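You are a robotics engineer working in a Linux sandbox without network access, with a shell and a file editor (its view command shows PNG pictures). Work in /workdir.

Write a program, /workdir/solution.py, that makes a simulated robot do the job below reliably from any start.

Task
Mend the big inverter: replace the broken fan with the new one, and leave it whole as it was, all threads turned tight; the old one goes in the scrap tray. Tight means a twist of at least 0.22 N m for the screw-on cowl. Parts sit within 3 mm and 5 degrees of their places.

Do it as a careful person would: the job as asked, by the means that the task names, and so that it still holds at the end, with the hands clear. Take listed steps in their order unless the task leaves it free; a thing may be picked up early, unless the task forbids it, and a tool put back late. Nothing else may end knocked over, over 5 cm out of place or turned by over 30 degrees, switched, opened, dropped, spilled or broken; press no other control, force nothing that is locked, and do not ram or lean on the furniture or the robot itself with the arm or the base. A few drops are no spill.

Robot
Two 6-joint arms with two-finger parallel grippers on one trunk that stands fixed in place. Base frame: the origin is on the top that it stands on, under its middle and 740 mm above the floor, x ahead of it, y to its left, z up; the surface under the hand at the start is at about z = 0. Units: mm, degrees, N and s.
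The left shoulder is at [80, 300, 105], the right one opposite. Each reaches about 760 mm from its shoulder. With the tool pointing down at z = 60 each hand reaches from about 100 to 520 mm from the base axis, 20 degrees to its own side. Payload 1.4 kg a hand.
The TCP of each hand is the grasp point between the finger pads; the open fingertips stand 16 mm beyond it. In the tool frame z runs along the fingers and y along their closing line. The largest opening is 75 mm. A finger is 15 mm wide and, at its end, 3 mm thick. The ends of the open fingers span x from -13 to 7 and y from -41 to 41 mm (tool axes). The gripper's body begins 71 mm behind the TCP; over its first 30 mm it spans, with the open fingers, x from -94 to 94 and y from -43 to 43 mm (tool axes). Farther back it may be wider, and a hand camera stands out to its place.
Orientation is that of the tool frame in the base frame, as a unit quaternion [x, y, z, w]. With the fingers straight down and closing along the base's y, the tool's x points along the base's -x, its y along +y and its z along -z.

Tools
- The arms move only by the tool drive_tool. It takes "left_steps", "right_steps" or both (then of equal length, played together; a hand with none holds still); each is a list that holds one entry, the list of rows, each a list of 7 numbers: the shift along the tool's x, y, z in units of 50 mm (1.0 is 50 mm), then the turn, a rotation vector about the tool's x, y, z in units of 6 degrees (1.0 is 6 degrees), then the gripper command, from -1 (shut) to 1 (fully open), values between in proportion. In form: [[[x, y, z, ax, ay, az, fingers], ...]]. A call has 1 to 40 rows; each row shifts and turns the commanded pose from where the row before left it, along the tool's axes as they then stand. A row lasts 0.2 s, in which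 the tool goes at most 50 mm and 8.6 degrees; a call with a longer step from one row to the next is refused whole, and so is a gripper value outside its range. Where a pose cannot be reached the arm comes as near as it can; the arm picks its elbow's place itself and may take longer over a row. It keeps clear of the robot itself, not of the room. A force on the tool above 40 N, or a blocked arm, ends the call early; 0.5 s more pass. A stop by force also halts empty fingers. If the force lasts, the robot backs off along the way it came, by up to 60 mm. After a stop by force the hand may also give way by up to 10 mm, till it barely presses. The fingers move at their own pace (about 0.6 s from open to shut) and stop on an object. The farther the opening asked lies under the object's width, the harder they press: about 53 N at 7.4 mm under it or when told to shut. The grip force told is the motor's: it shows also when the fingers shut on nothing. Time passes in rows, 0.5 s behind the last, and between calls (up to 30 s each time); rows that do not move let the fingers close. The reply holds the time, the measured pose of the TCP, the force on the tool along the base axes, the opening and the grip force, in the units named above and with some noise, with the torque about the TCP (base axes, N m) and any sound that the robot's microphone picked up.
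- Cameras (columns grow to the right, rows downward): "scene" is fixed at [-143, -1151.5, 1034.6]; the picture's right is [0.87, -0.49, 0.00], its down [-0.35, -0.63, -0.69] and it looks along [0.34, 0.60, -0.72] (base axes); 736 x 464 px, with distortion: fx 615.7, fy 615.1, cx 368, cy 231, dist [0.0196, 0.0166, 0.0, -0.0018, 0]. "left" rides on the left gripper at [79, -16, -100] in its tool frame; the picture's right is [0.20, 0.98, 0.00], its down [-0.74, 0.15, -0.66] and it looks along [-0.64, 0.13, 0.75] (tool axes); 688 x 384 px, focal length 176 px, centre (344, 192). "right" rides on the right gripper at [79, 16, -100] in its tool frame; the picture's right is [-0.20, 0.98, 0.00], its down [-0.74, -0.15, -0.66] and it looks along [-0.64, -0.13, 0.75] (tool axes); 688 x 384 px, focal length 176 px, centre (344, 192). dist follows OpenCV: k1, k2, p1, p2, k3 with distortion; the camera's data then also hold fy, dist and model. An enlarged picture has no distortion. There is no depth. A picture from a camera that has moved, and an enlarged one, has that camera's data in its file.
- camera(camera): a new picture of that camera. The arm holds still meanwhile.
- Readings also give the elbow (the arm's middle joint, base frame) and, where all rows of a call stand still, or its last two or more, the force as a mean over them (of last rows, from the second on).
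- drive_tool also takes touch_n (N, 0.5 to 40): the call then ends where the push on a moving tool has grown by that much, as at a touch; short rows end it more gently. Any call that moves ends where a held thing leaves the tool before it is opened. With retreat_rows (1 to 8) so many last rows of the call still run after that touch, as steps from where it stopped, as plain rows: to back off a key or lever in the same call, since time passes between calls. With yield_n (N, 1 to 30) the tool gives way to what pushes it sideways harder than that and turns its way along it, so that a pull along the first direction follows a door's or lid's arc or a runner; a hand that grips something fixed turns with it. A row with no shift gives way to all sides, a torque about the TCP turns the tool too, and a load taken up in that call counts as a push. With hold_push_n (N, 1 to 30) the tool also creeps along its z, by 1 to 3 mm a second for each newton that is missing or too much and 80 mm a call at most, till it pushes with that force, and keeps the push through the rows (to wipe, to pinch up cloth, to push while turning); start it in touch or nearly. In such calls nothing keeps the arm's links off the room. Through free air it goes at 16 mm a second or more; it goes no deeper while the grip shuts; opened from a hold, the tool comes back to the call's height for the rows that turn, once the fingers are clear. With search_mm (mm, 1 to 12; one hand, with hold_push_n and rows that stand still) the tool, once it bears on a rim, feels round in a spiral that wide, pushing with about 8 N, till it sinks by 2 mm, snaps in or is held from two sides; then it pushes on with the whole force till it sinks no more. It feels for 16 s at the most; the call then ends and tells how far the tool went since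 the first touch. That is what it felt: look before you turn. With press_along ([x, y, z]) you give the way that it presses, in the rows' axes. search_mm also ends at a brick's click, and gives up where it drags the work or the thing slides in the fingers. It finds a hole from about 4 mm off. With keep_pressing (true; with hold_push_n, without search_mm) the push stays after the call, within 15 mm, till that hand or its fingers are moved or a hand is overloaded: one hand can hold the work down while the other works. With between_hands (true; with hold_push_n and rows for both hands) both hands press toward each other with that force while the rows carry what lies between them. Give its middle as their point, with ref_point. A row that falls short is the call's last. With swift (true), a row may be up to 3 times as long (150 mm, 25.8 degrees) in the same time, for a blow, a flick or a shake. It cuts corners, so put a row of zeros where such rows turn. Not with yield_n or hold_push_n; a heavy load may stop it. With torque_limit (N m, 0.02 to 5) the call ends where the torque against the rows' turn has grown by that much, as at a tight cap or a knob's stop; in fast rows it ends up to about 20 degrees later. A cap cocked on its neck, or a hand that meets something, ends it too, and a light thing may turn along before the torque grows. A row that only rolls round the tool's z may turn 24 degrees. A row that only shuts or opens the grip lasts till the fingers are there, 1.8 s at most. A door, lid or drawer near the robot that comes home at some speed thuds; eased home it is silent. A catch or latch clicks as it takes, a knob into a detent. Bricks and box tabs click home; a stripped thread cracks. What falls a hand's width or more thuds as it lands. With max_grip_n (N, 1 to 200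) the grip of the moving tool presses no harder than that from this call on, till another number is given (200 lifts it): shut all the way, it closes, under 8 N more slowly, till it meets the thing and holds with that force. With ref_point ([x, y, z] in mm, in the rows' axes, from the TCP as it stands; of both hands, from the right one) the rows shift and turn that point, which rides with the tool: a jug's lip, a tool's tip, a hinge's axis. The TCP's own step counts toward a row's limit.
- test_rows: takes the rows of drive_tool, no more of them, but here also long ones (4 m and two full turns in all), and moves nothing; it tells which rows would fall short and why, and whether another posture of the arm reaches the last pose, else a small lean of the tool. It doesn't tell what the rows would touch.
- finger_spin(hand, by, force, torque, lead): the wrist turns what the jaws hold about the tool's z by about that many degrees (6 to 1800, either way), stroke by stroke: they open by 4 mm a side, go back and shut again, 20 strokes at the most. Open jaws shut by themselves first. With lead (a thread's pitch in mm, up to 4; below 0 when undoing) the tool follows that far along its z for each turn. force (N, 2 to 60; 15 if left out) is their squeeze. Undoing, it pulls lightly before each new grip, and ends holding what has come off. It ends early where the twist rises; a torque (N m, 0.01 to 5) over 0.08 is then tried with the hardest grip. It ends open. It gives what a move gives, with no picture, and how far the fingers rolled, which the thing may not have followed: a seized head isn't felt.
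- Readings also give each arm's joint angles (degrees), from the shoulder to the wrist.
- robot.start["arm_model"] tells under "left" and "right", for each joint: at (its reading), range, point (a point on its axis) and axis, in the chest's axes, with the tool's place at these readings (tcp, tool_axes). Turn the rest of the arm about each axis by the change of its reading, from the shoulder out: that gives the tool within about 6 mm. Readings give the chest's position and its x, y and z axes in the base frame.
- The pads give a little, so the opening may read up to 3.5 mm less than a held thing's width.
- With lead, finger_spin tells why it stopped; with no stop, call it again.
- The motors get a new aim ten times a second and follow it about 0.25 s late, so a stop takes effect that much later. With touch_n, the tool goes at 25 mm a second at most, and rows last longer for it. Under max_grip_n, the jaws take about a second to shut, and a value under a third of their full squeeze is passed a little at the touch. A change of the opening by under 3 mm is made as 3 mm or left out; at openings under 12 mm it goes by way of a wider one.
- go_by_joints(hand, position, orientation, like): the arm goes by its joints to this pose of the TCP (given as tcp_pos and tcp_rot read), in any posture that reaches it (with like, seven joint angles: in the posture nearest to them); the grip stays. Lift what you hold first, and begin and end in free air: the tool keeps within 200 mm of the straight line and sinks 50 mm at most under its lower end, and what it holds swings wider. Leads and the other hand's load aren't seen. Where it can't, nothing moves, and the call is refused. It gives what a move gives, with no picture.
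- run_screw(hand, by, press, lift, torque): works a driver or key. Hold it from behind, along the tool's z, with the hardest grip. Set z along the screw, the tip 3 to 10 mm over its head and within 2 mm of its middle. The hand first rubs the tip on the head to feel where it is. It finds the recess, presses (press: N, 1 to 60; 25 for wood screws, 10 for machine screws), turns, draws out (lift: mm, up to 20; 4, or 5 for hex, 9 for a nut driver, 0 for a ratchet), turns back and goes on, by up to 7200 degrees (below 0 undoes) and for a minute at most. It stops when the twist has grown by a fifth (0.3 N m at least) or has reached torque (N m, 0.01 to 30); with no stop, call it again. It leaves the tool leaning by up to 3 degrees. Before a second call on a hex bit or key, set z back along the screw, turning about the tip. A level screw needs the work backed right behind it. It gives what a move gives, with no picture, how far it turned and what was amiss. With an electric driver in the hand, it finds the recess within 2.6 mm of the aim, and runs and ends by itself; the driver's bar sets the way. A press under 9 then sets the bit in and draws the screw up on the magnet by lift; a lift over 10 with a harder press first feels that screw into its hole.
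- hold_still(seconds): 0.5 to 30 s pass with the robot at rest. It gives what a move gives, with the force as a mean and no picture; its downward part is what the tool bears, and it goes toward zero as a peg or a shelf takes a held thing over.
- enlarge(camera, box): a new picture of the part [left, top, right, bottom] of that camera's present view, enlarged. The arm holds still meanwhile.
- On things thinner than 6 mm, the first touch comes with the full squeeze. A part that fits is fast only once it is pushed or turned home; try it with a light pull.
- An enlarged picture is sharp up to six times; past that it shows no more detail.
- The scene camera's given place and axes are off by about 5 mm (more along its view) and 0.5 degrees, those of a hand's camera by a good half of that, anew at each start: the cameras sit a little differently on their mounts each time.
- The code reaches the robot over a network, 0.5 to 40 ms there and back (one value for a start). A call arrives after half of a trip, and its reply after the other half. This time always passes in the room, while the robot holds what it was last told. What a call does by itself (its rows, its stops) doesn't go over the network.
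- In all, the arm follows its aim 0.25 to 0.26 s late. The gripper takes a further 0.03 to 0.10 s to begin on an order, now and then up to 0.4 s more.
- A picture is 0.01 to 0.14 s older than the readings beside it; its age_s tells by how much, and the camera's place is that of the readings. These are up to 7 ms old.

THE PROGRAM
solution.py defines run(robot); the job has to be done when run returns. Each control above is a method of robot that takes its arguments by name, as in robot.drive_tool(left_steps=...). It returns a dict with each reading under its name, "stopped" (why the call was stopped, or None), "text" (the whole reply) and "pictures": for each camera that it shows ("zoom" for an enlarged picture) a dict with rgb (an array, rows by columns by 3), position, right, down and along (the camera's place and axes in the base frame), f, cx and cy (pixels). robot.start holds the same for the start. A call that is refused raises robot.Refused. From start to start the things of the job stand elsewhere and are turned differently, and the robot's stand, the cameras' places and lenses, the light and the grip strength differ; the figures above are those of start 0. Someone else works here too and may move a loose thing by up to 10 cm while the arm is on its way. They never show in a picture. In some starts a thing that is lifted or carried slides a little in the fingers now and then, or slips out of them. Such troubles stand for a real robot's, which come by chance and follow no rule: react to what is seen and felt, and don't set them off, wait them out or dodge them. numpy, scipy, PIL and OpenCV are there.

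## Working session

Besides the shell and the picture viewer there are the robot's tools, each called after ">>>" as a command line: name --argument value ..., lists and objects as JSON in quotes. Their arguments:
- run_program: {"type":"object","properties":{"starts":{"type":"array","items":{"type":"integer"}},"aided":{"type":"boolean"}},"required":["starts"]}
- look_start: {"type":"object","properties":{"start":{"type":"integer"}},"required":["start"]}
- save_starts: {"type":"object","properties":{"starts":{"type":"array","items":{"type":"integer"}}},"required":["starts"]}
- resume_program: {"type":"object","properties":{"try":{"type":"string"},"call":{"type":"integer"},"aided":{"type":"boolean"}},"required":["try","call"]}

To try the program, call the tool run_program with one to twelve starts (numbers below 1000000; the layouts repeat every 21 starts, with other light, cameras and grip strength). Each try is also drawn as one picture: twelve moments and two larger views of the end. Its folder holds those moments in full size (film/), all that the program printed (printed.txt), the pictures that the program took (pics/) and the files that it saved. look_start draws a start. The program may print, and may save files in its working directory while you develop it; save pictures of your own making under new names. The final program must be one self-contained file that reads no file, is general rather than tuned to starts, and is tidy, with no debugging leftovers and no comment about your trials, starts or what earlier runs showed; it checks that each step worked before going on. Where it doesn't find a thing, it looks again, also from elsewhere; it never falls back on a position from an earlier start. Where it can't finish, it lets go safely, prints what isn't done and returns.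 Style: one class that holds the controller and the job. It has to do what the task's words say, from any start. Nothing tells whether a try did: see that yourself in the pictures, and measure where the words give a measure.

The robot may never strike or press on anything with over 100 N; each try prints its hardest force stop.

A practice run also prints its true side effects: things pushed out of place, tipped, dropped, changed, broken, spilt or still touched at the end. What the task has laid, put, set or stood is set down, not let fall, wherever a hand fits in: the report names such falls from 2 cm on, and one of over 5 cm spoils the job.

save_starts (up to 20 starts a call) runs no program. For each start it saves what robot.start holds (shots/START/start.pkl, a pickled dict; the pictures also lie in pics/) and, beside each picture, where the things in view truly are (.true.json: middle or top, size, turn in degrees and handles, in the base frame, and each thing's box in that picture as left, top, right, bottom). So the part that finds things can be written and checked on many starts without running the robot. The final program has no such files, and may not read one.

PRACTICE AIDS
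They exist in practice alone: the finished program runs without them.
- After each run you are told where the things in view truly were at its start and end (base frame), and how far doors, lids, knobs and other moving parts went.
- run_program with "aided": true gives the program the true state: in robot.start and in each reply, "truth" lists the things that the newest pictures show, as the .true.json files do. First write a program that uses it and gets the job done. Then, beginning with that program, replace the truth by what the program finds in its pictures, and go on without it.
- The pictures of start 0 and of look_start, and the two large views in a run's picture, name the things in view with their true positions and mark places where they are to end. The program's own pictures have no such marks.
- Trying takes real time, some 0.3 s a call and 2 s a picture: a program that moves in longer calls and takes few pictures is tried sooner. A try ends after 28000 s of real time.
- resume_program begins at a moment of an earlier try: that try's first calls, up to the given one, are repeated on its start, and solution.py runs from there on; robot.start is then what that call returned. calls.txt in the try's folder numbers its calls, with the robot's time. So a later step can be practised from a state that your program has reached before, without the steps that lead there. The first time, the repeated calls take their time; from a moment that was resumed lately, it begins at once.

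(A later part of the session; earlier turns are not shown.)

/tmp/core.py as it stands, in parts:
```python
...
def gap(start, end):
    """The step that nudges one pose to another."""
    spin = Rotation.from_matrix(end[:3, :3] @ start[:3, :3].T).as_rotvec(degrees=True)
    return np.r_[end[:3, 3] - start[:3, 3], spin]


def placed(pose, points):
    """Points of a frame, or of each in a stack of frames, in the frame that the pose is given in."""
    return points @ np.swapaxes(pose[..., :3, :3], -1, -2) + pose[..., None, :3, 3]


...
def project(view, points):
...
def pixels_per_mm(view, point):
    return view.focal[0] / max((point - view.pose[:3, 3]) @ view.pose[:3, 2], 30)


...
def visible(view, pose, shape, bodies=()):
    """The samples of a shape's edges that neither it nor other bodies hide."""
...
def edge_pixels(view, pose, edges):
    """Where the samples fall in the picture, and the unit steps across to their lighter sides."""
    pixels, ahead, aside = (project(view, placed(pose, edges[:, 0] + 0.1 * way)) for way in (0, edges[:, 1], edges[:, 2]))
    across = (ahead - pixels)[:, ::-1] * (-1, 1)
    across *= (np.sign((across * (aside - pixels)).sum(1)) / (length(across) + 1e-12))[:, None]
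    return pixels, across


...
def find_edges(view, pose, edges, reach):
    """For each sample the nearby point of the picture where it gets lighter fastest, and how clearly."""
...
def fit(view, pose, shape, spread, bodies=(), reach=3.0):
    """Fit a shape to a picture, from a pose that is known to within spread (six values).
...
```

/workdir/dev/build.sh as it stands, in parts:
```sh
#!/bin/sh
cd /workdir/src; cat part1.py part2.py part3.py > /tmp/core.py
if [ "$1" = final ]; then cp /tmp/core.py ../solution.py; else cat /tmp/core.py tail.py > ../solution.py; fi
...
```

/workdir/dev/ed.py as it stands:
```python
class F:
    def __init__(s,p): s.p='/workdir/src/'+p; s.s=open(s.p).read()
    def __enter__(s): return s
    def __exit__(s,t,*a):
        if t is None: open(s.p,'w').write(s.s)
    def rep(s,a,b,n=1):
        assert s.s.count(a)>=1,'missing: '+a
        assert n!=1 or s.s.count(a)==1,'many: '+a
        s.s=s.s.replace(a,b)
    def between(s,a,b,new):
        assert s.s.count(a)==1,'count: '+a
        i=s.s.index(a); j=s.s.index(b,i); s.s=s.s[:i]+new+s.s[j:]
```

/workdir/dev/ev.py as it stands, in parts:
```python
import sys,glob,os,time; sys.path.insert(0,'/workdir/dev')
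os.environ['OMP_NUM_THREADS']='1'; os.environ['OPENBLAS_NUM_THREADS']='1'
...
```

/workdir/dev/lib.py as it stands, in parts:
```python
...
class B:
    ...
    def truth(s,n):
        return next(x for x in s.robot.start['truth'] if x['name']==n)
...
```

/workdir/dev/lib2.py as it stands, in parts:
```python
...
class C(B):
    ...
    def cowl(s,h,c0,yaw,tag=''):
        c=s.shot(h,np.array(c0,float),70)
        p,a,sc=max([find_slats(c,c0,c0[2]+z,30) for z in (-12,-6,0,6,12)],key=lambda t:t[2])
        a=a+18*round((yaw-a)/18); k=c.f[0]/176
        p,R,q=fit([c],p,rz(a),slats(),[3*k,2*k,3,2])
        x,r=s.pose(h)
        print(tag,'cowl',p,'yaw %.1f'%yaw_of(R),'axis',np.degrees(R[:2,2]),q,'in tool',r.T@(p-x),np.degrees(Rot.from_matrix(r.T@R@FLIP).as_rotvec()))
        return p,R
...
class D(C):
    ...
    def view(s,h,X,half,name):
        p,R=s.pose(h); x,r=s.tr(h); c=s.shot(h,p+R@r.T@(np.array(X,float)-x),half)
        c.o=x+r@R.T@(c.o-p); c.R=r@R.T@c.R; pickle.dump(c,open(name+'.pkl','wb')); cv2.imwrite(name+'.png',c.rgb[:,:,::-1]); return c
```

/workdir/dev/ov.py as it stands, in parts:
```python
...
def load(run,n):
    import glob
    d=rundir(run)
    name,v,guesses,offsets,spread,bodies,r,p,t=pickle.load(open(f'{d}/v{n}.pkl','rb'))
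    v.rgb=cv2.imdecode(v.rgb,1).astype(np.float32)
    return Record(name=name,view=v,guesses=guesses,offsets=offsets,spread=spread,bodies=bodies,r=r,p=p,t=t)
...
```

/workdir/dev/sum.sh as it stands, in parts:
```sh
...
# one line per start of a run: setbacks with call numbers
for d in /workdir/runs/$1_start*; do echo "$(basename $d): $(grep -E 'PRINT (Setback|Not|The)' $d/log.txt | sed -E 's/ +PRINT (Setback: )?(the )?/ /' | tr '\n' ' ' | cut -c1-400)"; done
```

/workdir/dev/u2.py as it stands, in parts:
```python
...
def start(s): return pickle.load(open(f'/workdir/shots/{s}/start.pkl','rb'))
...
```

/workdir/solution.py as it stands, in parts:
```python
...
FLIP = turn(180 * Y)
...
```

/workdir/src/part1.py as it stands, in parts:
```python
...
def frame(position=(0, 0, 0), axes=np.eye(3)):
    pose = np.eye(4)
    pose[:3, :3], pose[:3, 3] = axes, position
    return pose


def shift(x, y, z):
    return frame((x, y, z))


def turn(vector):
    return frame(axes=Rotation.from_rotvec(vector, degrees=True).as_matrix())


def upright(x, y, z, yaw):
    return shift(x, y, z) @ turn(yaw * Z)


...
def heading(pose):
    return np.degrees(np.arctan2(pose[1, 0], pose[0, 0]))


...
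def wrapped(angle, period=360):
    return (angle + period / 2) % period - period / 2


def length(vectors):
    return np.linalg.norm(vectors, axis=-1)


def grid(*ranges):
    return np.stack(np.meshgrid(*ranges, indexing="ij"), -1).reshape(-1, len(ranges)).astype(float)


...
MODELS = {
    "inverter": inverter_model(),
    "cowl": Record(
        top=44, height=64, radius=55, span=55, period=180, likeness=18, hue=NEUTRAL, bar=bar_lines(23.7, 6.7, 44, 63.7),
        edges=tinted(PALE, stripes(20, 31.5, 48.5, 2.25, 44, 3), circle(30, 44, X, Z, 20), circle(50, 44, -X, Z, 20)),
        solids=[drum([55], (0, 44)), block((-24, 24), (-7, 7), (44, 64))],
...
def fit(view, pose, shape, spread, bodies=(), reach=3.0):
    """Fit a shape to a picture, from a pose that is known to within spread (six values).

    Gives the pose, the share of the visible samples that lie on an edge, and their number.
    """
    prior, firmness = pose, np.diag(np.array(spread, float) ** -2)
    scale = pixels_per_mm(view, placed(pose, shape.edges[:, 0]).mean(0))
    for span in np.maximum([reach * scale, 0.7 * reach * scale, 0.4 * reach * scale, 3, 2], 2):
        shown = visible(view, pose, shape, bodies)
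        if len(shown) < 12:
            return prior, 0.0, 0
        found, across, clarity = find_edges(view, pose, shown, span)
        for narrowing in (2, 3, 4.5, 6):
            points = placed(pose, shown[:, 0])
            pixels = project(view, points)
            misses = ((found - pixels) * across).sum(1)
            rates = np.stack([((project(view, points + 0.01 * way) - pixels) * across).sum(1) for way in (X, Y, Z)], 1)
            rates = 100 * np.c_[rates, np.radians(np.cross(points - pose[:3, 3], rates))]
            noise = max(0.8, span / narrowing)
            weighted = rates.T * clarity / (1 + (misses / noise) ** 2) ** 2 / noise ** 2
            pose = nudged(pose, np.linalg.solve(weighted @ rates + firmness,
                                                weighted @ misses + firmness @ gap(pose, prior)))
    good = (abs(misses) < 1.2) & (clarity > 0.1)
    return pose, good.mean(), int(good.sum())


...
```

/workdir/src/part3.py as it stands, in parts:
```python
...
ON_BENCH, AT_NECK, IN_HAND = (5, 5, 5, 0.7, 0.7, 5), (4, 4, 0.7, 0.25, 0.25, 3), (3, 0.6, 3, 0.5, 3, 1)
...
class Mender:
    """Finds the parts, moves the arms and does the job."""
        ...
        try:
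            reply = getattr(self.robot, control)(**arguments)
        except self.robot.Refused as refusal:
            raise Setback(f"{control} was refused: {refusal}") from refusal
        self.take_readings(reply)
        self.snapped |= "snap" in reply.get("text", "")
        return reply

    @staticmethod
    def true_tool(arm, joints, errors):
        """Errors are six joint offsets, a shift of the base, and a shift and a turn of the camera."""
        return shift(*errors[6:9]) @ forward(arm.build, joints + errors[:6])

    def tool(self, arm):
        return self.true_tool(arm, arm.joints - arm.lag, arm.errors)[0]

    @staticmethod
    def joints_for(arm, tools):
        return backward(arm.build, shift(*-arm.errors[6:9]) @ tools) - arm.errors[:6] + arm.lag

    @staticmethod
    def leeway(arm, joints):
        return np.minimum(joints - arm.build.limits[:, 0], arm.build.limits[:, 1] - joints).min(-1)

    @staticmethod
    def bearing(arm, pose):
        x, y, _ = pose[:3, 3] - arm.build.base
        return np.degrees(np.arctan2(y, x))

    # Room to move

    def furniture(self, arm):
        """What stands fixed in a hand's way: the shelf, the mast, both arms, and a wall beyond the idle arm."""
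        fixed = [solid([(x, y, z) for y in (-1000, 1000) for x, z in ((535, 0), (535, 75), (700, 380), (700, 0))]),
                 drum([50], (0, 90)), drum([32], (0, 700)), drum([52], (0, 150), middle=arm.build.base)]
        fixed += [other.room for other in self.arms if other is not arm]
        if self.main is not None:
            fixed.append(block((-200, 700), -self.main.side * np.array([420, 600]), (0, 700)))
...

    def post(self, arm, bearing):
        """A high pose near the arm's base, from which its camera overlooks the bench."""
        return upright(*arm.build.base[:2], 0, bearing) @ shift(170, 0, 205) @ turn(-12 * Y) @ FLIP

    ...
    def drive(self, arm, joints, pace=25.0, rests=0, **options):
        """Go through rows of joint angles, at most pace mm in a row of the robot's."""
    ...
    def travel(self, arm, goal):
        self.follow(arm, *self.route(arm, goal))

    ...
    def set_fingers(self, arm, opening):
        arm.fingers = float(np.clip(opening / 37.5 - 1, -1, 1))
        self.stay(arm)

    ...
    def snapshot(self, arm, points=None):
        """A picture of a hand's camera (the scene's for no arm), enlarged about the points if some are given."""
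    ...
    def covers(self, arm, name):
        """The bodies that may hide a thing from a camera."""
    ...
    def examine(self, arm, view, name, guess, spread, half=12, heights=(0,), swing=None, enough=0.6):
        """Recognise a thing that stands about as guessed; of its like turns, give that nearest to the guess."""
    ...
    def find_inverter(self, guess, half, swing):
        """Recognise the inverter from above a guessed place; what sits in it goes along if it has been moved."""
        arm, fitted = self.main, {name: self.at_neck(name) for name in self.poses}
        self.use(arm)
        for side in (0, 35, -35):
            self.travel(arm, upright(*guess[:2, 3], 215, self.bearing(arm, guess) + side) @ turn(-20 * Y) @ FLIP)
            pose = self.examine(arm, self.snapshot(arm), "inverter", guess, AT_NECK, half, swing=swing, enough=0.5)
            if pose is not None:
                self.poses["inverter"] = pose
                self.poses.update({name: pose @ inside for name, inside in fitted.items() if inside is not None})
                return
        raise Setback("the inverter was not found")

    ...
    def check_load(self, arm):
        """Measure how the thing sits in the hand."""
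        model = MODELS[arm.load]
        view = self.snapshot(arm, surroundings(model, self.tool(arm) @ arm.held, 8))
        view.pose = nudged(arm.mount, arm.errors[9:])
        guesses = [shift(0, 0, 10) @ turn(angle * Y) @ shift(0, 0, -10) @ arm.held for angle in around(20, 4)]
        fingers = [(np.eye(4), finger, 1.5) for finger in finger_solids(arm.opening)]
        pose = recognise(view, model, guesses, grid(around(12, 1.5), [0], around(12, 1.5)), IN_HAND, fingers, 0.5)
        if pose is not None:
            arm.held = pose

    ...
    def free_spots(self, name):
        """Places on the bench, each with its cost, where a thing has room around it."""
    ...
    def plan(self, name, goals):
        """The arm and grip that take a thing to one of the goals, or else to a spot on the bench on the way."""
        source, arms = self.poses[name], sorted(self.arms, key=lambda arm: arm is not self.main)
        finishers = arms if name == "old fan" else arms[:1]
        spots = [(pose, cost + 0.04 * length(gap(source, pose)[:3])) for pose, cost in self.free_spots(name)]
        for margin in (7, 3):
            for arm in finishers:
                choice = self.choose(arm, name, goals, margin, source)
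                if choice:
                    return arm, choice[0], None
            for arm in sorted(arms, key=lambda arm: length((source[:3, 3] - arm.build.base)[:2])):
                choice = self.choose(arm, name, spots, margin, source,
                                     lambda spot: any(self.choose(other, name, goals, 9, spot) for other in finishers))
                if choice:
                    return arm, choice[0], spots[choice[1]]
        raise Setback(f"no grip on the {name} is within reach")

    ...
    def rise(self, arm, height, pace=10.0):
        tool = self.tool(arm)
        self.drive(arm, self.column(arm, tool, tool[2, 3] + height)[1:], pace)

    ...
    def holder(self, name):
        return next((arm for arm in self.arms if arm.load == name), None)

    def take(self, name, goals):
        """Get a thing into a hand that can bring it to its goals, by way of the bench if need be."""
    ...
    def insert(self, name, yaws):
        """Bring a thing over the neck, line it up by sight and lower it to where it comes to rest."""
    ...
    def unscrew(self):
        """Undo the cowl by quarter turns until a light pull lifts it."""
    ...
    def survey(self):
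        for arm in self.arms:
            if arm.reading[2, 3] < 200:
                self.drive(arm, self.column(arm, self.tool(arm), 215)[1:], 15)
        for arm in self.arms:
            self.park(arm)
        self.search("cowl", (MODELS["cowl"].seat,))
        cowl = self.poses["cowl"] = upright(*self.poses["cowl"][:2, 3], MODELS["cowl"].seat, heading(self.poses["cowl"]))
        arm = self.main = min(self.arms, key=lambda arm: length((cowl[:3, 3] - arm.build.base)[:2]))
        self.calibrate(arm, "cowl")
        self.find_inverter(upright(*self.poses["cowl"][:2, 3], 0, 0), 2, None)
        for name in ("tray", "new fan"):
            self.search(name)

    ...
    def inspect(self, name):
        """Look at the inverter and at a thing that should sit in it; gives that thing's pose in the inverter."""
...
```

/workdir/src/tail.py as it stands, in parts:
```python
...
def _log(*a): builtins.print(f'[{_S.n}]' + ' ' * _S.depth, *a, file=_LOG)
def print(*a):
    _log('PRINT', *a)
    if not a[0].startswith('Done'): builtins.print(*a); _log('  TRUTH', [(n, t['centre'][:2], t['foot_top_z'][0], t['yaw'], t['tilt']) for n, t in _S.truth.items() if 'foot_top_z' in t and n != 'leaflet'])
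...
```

View /workdir/pics/a.png

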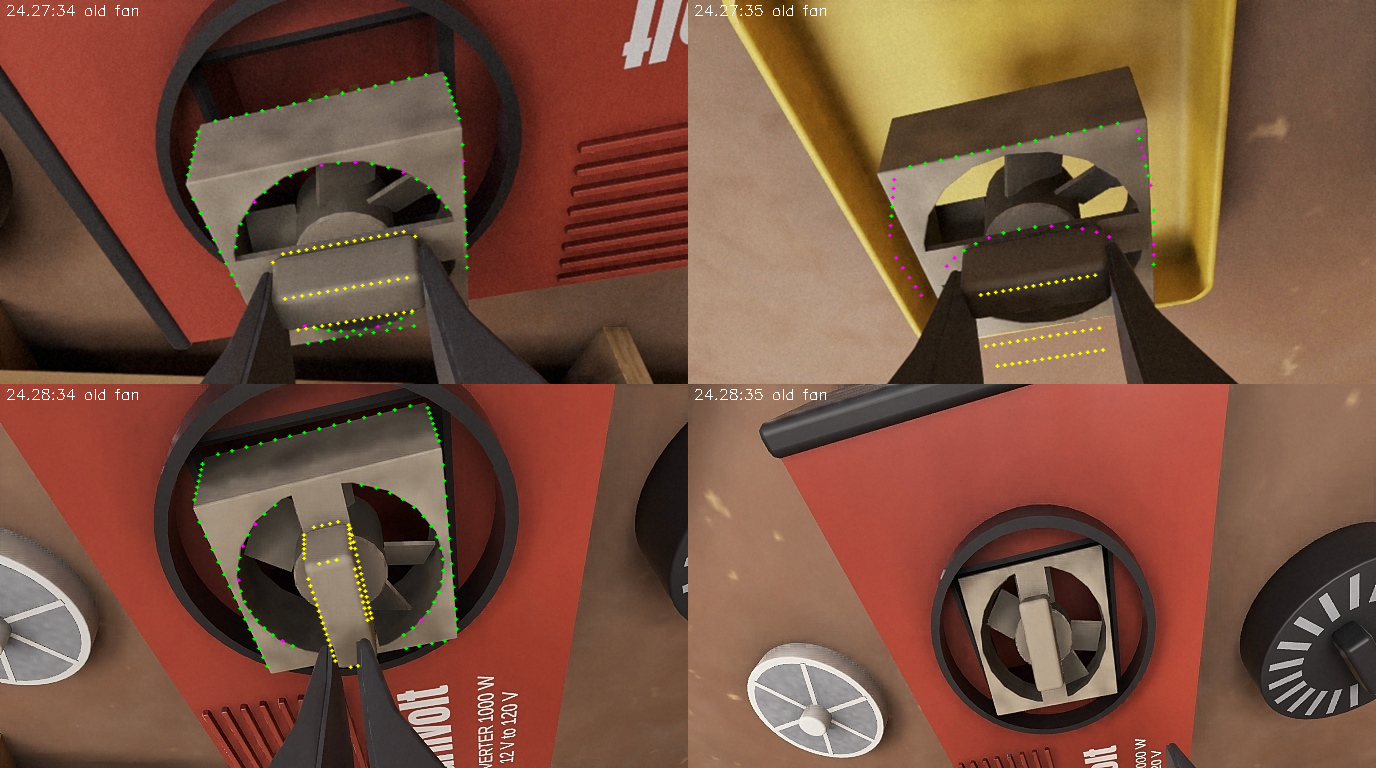

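```bash
cd /workdir
python3 - <<'E'
import sys; sys.path.insert(0,'/workdir/dev')
from ed import F
with F('part1.py') as f:
    f.rep("good = (abs(misses) < 1.2)","good = (abs(misses) < max(1.2, 0.4 * scale))")
with F('part3.py') as f:
    f.rep("""            self.travel(arm, upright(*guess[:2, 3], 215, self.bearing(arm, guess) + side) @ turn(-20 * Y) @ FLIP)
            pose = self.examine(arm, self.snapshot(arm), "inverter", guess, AT_NECK, half, swing=swing, enough=0.5)
""","""            self.travel(arm, self.post(arm, self.bearing(arm, guess) + side, self.distance(arm, guess) - 90))
            pose = self.examine(arm, self.snapshot(arm), "inverter", guess, AT_NECK, half, swing=swing, enough=0.75)
""")
    f.rep("for side in (0, 35, -35):","for side in (0, 20, -20):")
    f.rep("def post(self, arm, bearing):","def post(self, arm, bearing, distance=0):")
    f.rep("shift(170, 0, 205)","shift(max(distance, 170), 0, 205)")
    f.rep("    # Room to move","""    @staticmethod
    def distance(arm, pose):
        return length((pose[:3, 3] - arm.build.base)[:2])

    # Room to move""")
    f.rep("length((source[:3, 3] - arm.build.base)[:2])","self.distance(arm, source)")
    f.rep("length((cowl[:3, 3] - arm.build.base)[:2])","self.distance(arm, cowl)")
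    f.rep("IN_HAND, fingers, 0.5)","IN_HAND, fingers, 0.68)")
with F('tail.py') as f:
    pass
open('/workdir/src/drops.py','w').write('''

# ---- development: drop each part and save views of how it lies
def _shots(m, name):
    arm = m.main; tn = {'cowl': 'screw-on cowl', 'filter': 'dust filter', 'old fan': 'broken fan'}.get(name, name)
    for b in (0, 40, -40, 75):
        m.travel(arm, m.post(arm, m.bearing(arm, m.poses[name]) + b)); _S.truth.pop(tn, None); m.snapshot(arm); m.snapshot(None)
        if tn in _S.truth: break
    else: return
    t = _S.truth[tn]; c = np.array(t['centre']); here = frame(c); _log('LIES', name, t['centre'], t['yaw'], t['tilt']); builtins.print(name, t['centre'], t['tilt'])
    m.poses[name] = upright(*c[:2], max(c[2] - 30, 0), 0); box = c + grid(*[(-1, 1)] * 3) * (MODELS[name].span + 15); b = m.bearing(arm, here); out = []
    def keep(a, pts):
        v = m.snapshot(a, pts); v.rgb = cv2.imencode('.jpg', v.rgb.astype(np.uint8), [cv2.IMWRITE_JPEG_QUALITY, 97])[1]; out.append((v, m.covers(a, name)))
    keep(arm, None); keep(arm, box); keep(None, box)
    for swing, back, up in ((0, 40, 110), (45, 0, 85), (-45, 0, 85)):
        try: m.travel(arm, upright(*c[:2], c[2] + up, b + swing) @ shift(-back, 0, 0) @ turn(-15 * Y) @ FLIP); keep(arm, box)
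        except Setback as e: _log(e)
    pickle.dump((name, _S.truth[tn], out, dict(m.poses)), open(f'drop_{name.replace(" ", "")}.pkl', 'wb'))
def _drop(m, name, rng, near):
    arm = m.holder(name)
    for _ in range(30):
        try:
            if near:
                a = rng.uniform(0, 360); off = upright(0, 0, 0, a) @ shift(rng.uniform(4, 45), 0, 0); now = m.tool(arm)
                p = m.poses['inverter'][:3, 3] + off[:3, 3] + Z * rng.uniform(105, 125); tool = frame(p, (now @ arm.held)[:3, :3]) @ np.linalg.inv(arm.held)
                tool = upright(*p[:2], 0, wrapped(m.bearing(arm, tool) - heading(tool @ FLIP) + rng.uniform(-40, 40))) @ shift(*-p[:2], 0) @ tool
                m.travel(arm, tool)
            else:
                spots = sorted(m.free_spots(name), key=lambda s: s[1]); s = spots[rng.integers(len(spots) // 3)][0]
                if not 260 < m.distance(arm, s) < 460: continue
                over = upright(*s[:2, 3], 150, m.bearing(arm, s)); m.travel(arm, over @ turn(-25 * Y) @ FLIP)
                tool = over @ shift(0, 0, rng.uniform(-15, 20)) @ turn(-rng.uniform(75, 118) * Y) @ turn(rng.uniform(-60, 60) * Z) @ FLIP
                j = m.joints_for(arm, tool)
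                if m.leeway(arm, j)[0] < 3: continue
                m.drive(arm, np.linspace(arm.joints, j[0], 12)[1:])
            break
        except Setback as e: _log(e)
    m.poses[name] = upright(*(m.tool(arm) @ arm.held)[:2, 3], 0, 0); arm.load = None; m.set_fingers(arm, 75)
    j = m.joints_for(arm, m.post(arm, m.bearing(arm, m.tool(arm))))[0]
    if not near: m.rise(arm, 60); m.drive(arm, np.linspace(arm.joints, j, 12)[1:])
    else: m.rise(arm, 40)
    _shots(m, name)
def run(robot):
    rng = np.random.default_rng(int(abs(np.sum(robot.start['pictures']['scene']['position'])) * 100)); m = Mender(robot)
    m.survey(); m.unscrew(); _drop(m, 'cowl', rng, False)
    m.inspect('filter'); m.take('filter', lambda: m.free_spots('filter')); _drop(m, 'filter', rng, False)
    m.inspect('old fan'); m.take('old fan', lambda: m.free_spots('old fan')); near = rng.random() < 0.3; _drop(m, 'old fan', rng, near)
    m.take('new fan', lambda: m.free_spots('new fan')); _drop(m, 'new fan', rng, not near and rng.random() < 0.55)
''')
E
dev/build.sh; cat src/drops.py >> solution.py; python3 dev/ev.py all 24 | cut -c1-330
```

```text
cowl good 284 [0.73 0.84 0.9 ] none 7 0.2
    WRONG 1 24.30:1 1.00/160 d[6,15,-7] y0 l0
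    MISS 2 24.22:1 0.30/46 d[5,-2,5] y-72 l0 | 24.26:1 0.51/80 d[-6,8,-2] y-55 l0
cowl/hand good 19 [0.78 0.83 0.87] none 0 
filter good 54 [0.86 0.89 0.91] none 0 
filter/hand good 44 [0.79 0.86 0.88] none 0 
inverter good 81 [0.61 0.68 0.83] none 0 
    MISS 4 24.24:51 0.44/21 d[3,3,1] y-1 l0 | 24.24:54 0.38/19 d[4,2,0] y-1 l0 | 24.24:57 0.55/27 d[4,5,1] y-1 l0 | 24.27:25 0.56/53 d[2,2,1] y1 l0
new fan good 47 [0.63 0.81 0.89] none 3 0.36
    WRONG 2 24.28:12 0.78/100 d[11,3,-10] y-0 l0 | 24.30:9 0.85/116 d[5,14,-6] y1 l1
new fan/hand good 27 [0.64 0.68 0.83] none 0 
old fan good 34 [0.68 0.76 0.94] none 21 0.5
    WRONG 1 24.35:40 0.91/61 d[-9,-2,14] y-0 l1
    MISS 7 24.28:35 0.51/52 d[-4,-1,25] y1 l1 | 24.28:41 0.51/48 d[4,3,22] y-1 l0 | 24.28:47 0.47/45 d[-8,1,24] y-1 l1 | 24.28:53 0.47/30 d[-6,4,20] y-7 l0 | 24.28:61 0.77/17 d[-6,-2,21] y-88 l1 | 24.28:71 0.49/43 d[-2,-38,37] y1 l5 | 24.28:78 0.44/21 d[1,-17,41] y-87 l4
old fan/hand good 20 [0.64 0.75 0.86] none 0 
    WRONG 1 24.27:35 0.56/29 d[2,-8,9] y1 l9
tray good 21 [0.67 0.85 0.93] none 4 0.31
    WRONG 4 24.23:9 0.85/61 d[-12,-2,4] y-0 l1 | 24.24:8 0.79/57 d[-6,2,16] y-0 l0 | 24.26:11 0.64/46 d[-12,-10,-3] y-0 l1 | 24.30:8 0.97/70 d[7,19,-1] y-0 l2
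96 s
```

```bash
cd /workdir && cat > /tmp/a.py <<'E'
import sys; sys.path.insert(0,'/workdir/dev')
from ov import *
np.set_printoptions(precision=2,suppress=True,linewidth=220)
for run,n in (('24.24',51),('24.27',25)):
    s=load(run,n); m=MODELS[s.name]; p=s.p; e=visible(s.view,p,m,s.bodies); sc=pixels_per_mm(s.view,p[:3,3]+85*Z)
    px,_=edge_pixels(s.view,p,e); f,ac,cl=find_edges(s.view,p,e,6); d=((f-px)*ac).sum(1)/sc
    r=length(e[:,0,:2]).round(1); z=e[:,0,2]
    print(run,sc)
    for key in sorted({(a,b) for a,b in zip(np.where(r>51,99,np.where(r<46,35,r)),z)}):
        k=(np.where(r>51,99,np.where(r<46,35,r))==key[0])&(z==key[1])
        if k.sum()>3: print(' ',np.array(key),k.sum(),'d',d[k][:14],'cl',np.median(cl[k]).round(2))
E
python3 /tmp/a.py; python3 dev/ov.py 24.24:51r 24.27:25
```

```text
24.24 2.4366279855452886
  [46.7 98. ] 6 d [ 2.67 -0.51  1.79  1.51  1.08  0.68] cl 0.21
  [50.3 85. ] 5 d [-0.    1.45 -0.65 -0.89 -1.73] cl 1.0
  [50.3 85. ] 9 d [-1.59  1.23  0.25 -0.12 -0.23 -1.11 -1.28 -1.49 -2.05] cl 1.0
  [99. 85.] 21 d [-0.09 -0.13 -0.02  0.19  0.13  0.23  0.2  -0.06 -0.18 -0.32 -0.27  1.35 -0.23 -1.85] cl 1.0
24.27 2.3460549332713607
  [46.7 98. ] 9 d [-0.17 -1.07 -1.11  0.61 -1.49  0.82  1.33  1.7   0.91] cl 0.13
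  [50.3 85. ] 4 d [-1.01 -0.09  0.08 -0.03] cl 1.0
  [50.3 85. ] 8 d [-2.1   0.03 -0.12  0.    0.   -0.03 -0.11 -0.2 ] cl 1.0
  [50.3 98. ] 5 d [ 0.1   1.29 -0.06  0.04 -0.17] cl 1.0
  [50.3 98. ] 26 d [-0.27  0.35  0.69  0.88  1.11  1.18  1.27  1.25  1.21  0.93  0.71  0.5   0.41  0.17] cl 1.0
  [99. 85.] 32 d [-0.11 -0.1  -0.03  0.04 -0.05 -0.01 -0.04 -0.03  0.02  0.1  -0.03 -0.05 -0.07  0.1 ] cl 1.0
```

View /workdir/pics/a.png

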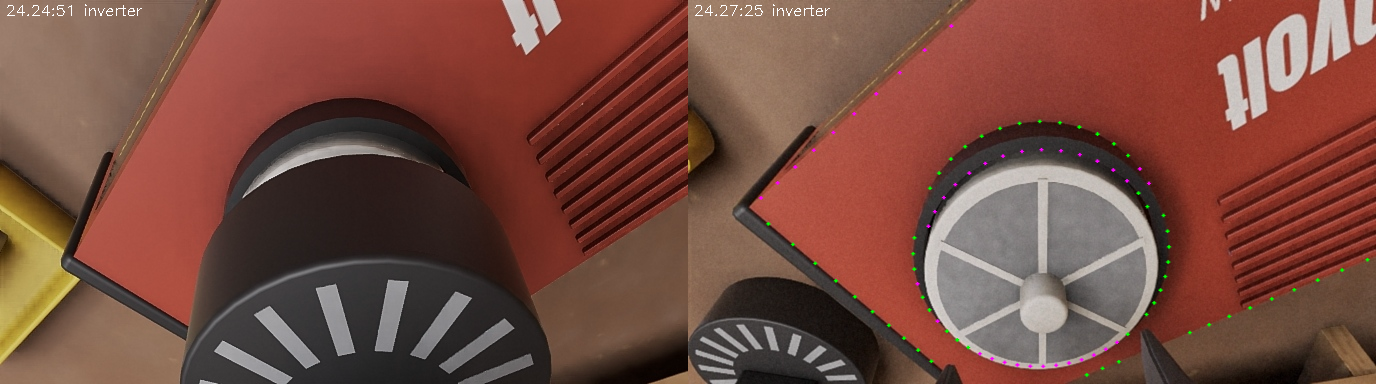

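```bash
cd /workdir && cat > /tmp/a.py <<'E'
import sys,glob,re; sys.path.insert(0,'/workdir/dev')
from ov import *
np.set_printoptions(precision=2,suppress=True,linewidth=220)
m=MODELS['inverter']; lid=length(m.edges[:,0,:2])>60; neck=Record(edges=m.edges[~lid],solids=m.solids); out={}
for d in sorted(glob.glob('runs/024_*')):
    run='24.'+d.split('start')[-1]; row=[]
    for n in re.findall(r'v(\d+) inverter',open(d+'/log.txt').read())[1:7]:
        s=load(run,int(n)); sc=pixels_per_mm(s.view,s.p[:3,3]+85*Z)
        if sc<1.5: continue
        p,sh,c=fit(s.view,s.p,neck,(4,4,.7,.25,.25,.5),s.bodies,3); row.append(f"{sh:.2f}/{c}:{length(gap(p,s.p)[:2]):.1f}")
        e=visible(s.view,p,Record(edges=m.edges[lid],solids=m.solids),s.bodies); px,_=edge_pixels(s.view,p,e); f,ac,cl=find_edges(s.view,p,e,7)
        un=length(project(s.view,placed(p,e[:,0]+e[:,2]))-px); dd=((f-px)*ac).sum(1)/un; eye=np.linalg.inv(p)@s.view.pose[:,3]
        for x,l,k in zip(e,dd,cl):
            if k>.3: out.setdefault((tuple(np.round(-x[2]).astype(int).tolist()),bool((eye[:3]-x[0])@-x[2]>0)),[]).append(l)
    print(run,*row)
for k,v in out.items(): print(k,len(v),np.percentile(v,[10,25,50,75,90]))
E
python3 /tmp/a.py
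```

```text
24.21 0.87/54:0.2 0.87/110:0.1 0.90/61:0.1 0.87/48:0.2 0.63/36:0.1 0.86/18:0.0
24.22 0.80/52:0.2 0.94/123:0.2 0.89/62:0.2 0.87/41:0.2 0.68/39:0.2 0.72/18:0.3
24.23 0.83/53:0.3 0.94/122:0.0 0.88/59:0.1 0.91/49:0.2 0.81/50:0.3 1.00/18:0.1
24.24 0.82/45:0.1 0.95/125:0.1 0.93/65:0.0 0.93/42:0.0 0.59/36:0.2 0.70/19:1.5
24.25
24.26 0.58/36:0.1 0.92/120:0.0 0.94/67:0.2 0.85/47:0.0 0.70/42:0.2 0.58/18:0.2
24.27 0.50/31:0.1 0.94/119:0.1 0.94/66:0.0 0.88/45:0.2 0.65/35:0.2 0.71/17:0.1
24.28 0.80/48:0.2 0.96/125:0.1
24.29 0.79/52:0.1 0.95/123:0.1 0.86/56:0.1 0.86/56:0.1 0.93/56:0.1 0.76/41:0.2
24.30 0.79/53:0.2 0.94/122:0.1 0.92/65:0.2 0.91/50:0.3 0.75/46:0.3 0.69/20:0.1
24.31 0.74/46:0.3 0.88/115:0.1 0.89/57:0.2 0.89/49:0.2 0.86/50:0.2 0.88/52:0.3
24.35 0.76/48:0.1 0.93/122:0.1 0.93/67:0.1 0.88/50:0.2 0.68/38:0.1 0.68/17:0.1
((1, 0, 0), False) 594 [-0.4  -0.27 -0.13 -0.04  0.05]
((0, 1, 0), False) 546 [-0.67 -0.44 -0.29 -0.07  0.16]
((-1, 0, 0), False) 132 [-1.11 -0.61 -0.24 -0.08  0.08]
((0, -1, 0), True) 436 [-1.03 -0.52 -0.38 -0.26 -0.14]
((1, 0, 0), True) 84 [-0.21 -0.19 -0.11  0.02  0.06]
((0, -1, 0), False) 214 [-0.56 -0.46 -0.38 -0.3  -0.24]
```

```bash
cd /workdir; ls; wc -l src/*; cat dev/build.sh
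```

```text
dev
pics
runs
shots
solution.py
src
src_v1
start0
   48 src/drops.py
  385 src/part1.py
   49 src/part2.py
  915 src/part3.py
   63 src/tail.py
 1460 total
#!/bin/sh
cd /workdir/src; cat part1.py part2.py part3.py > /tmp/core.py
if [ "$1" = final ]; then cp /tmp/core.py ../solution.py; else cat /tmp/core.py tail.py > ../solution.py; fi
python3 -c "import ast;ast.parse(open('/workdir/solution.py').read())"
```

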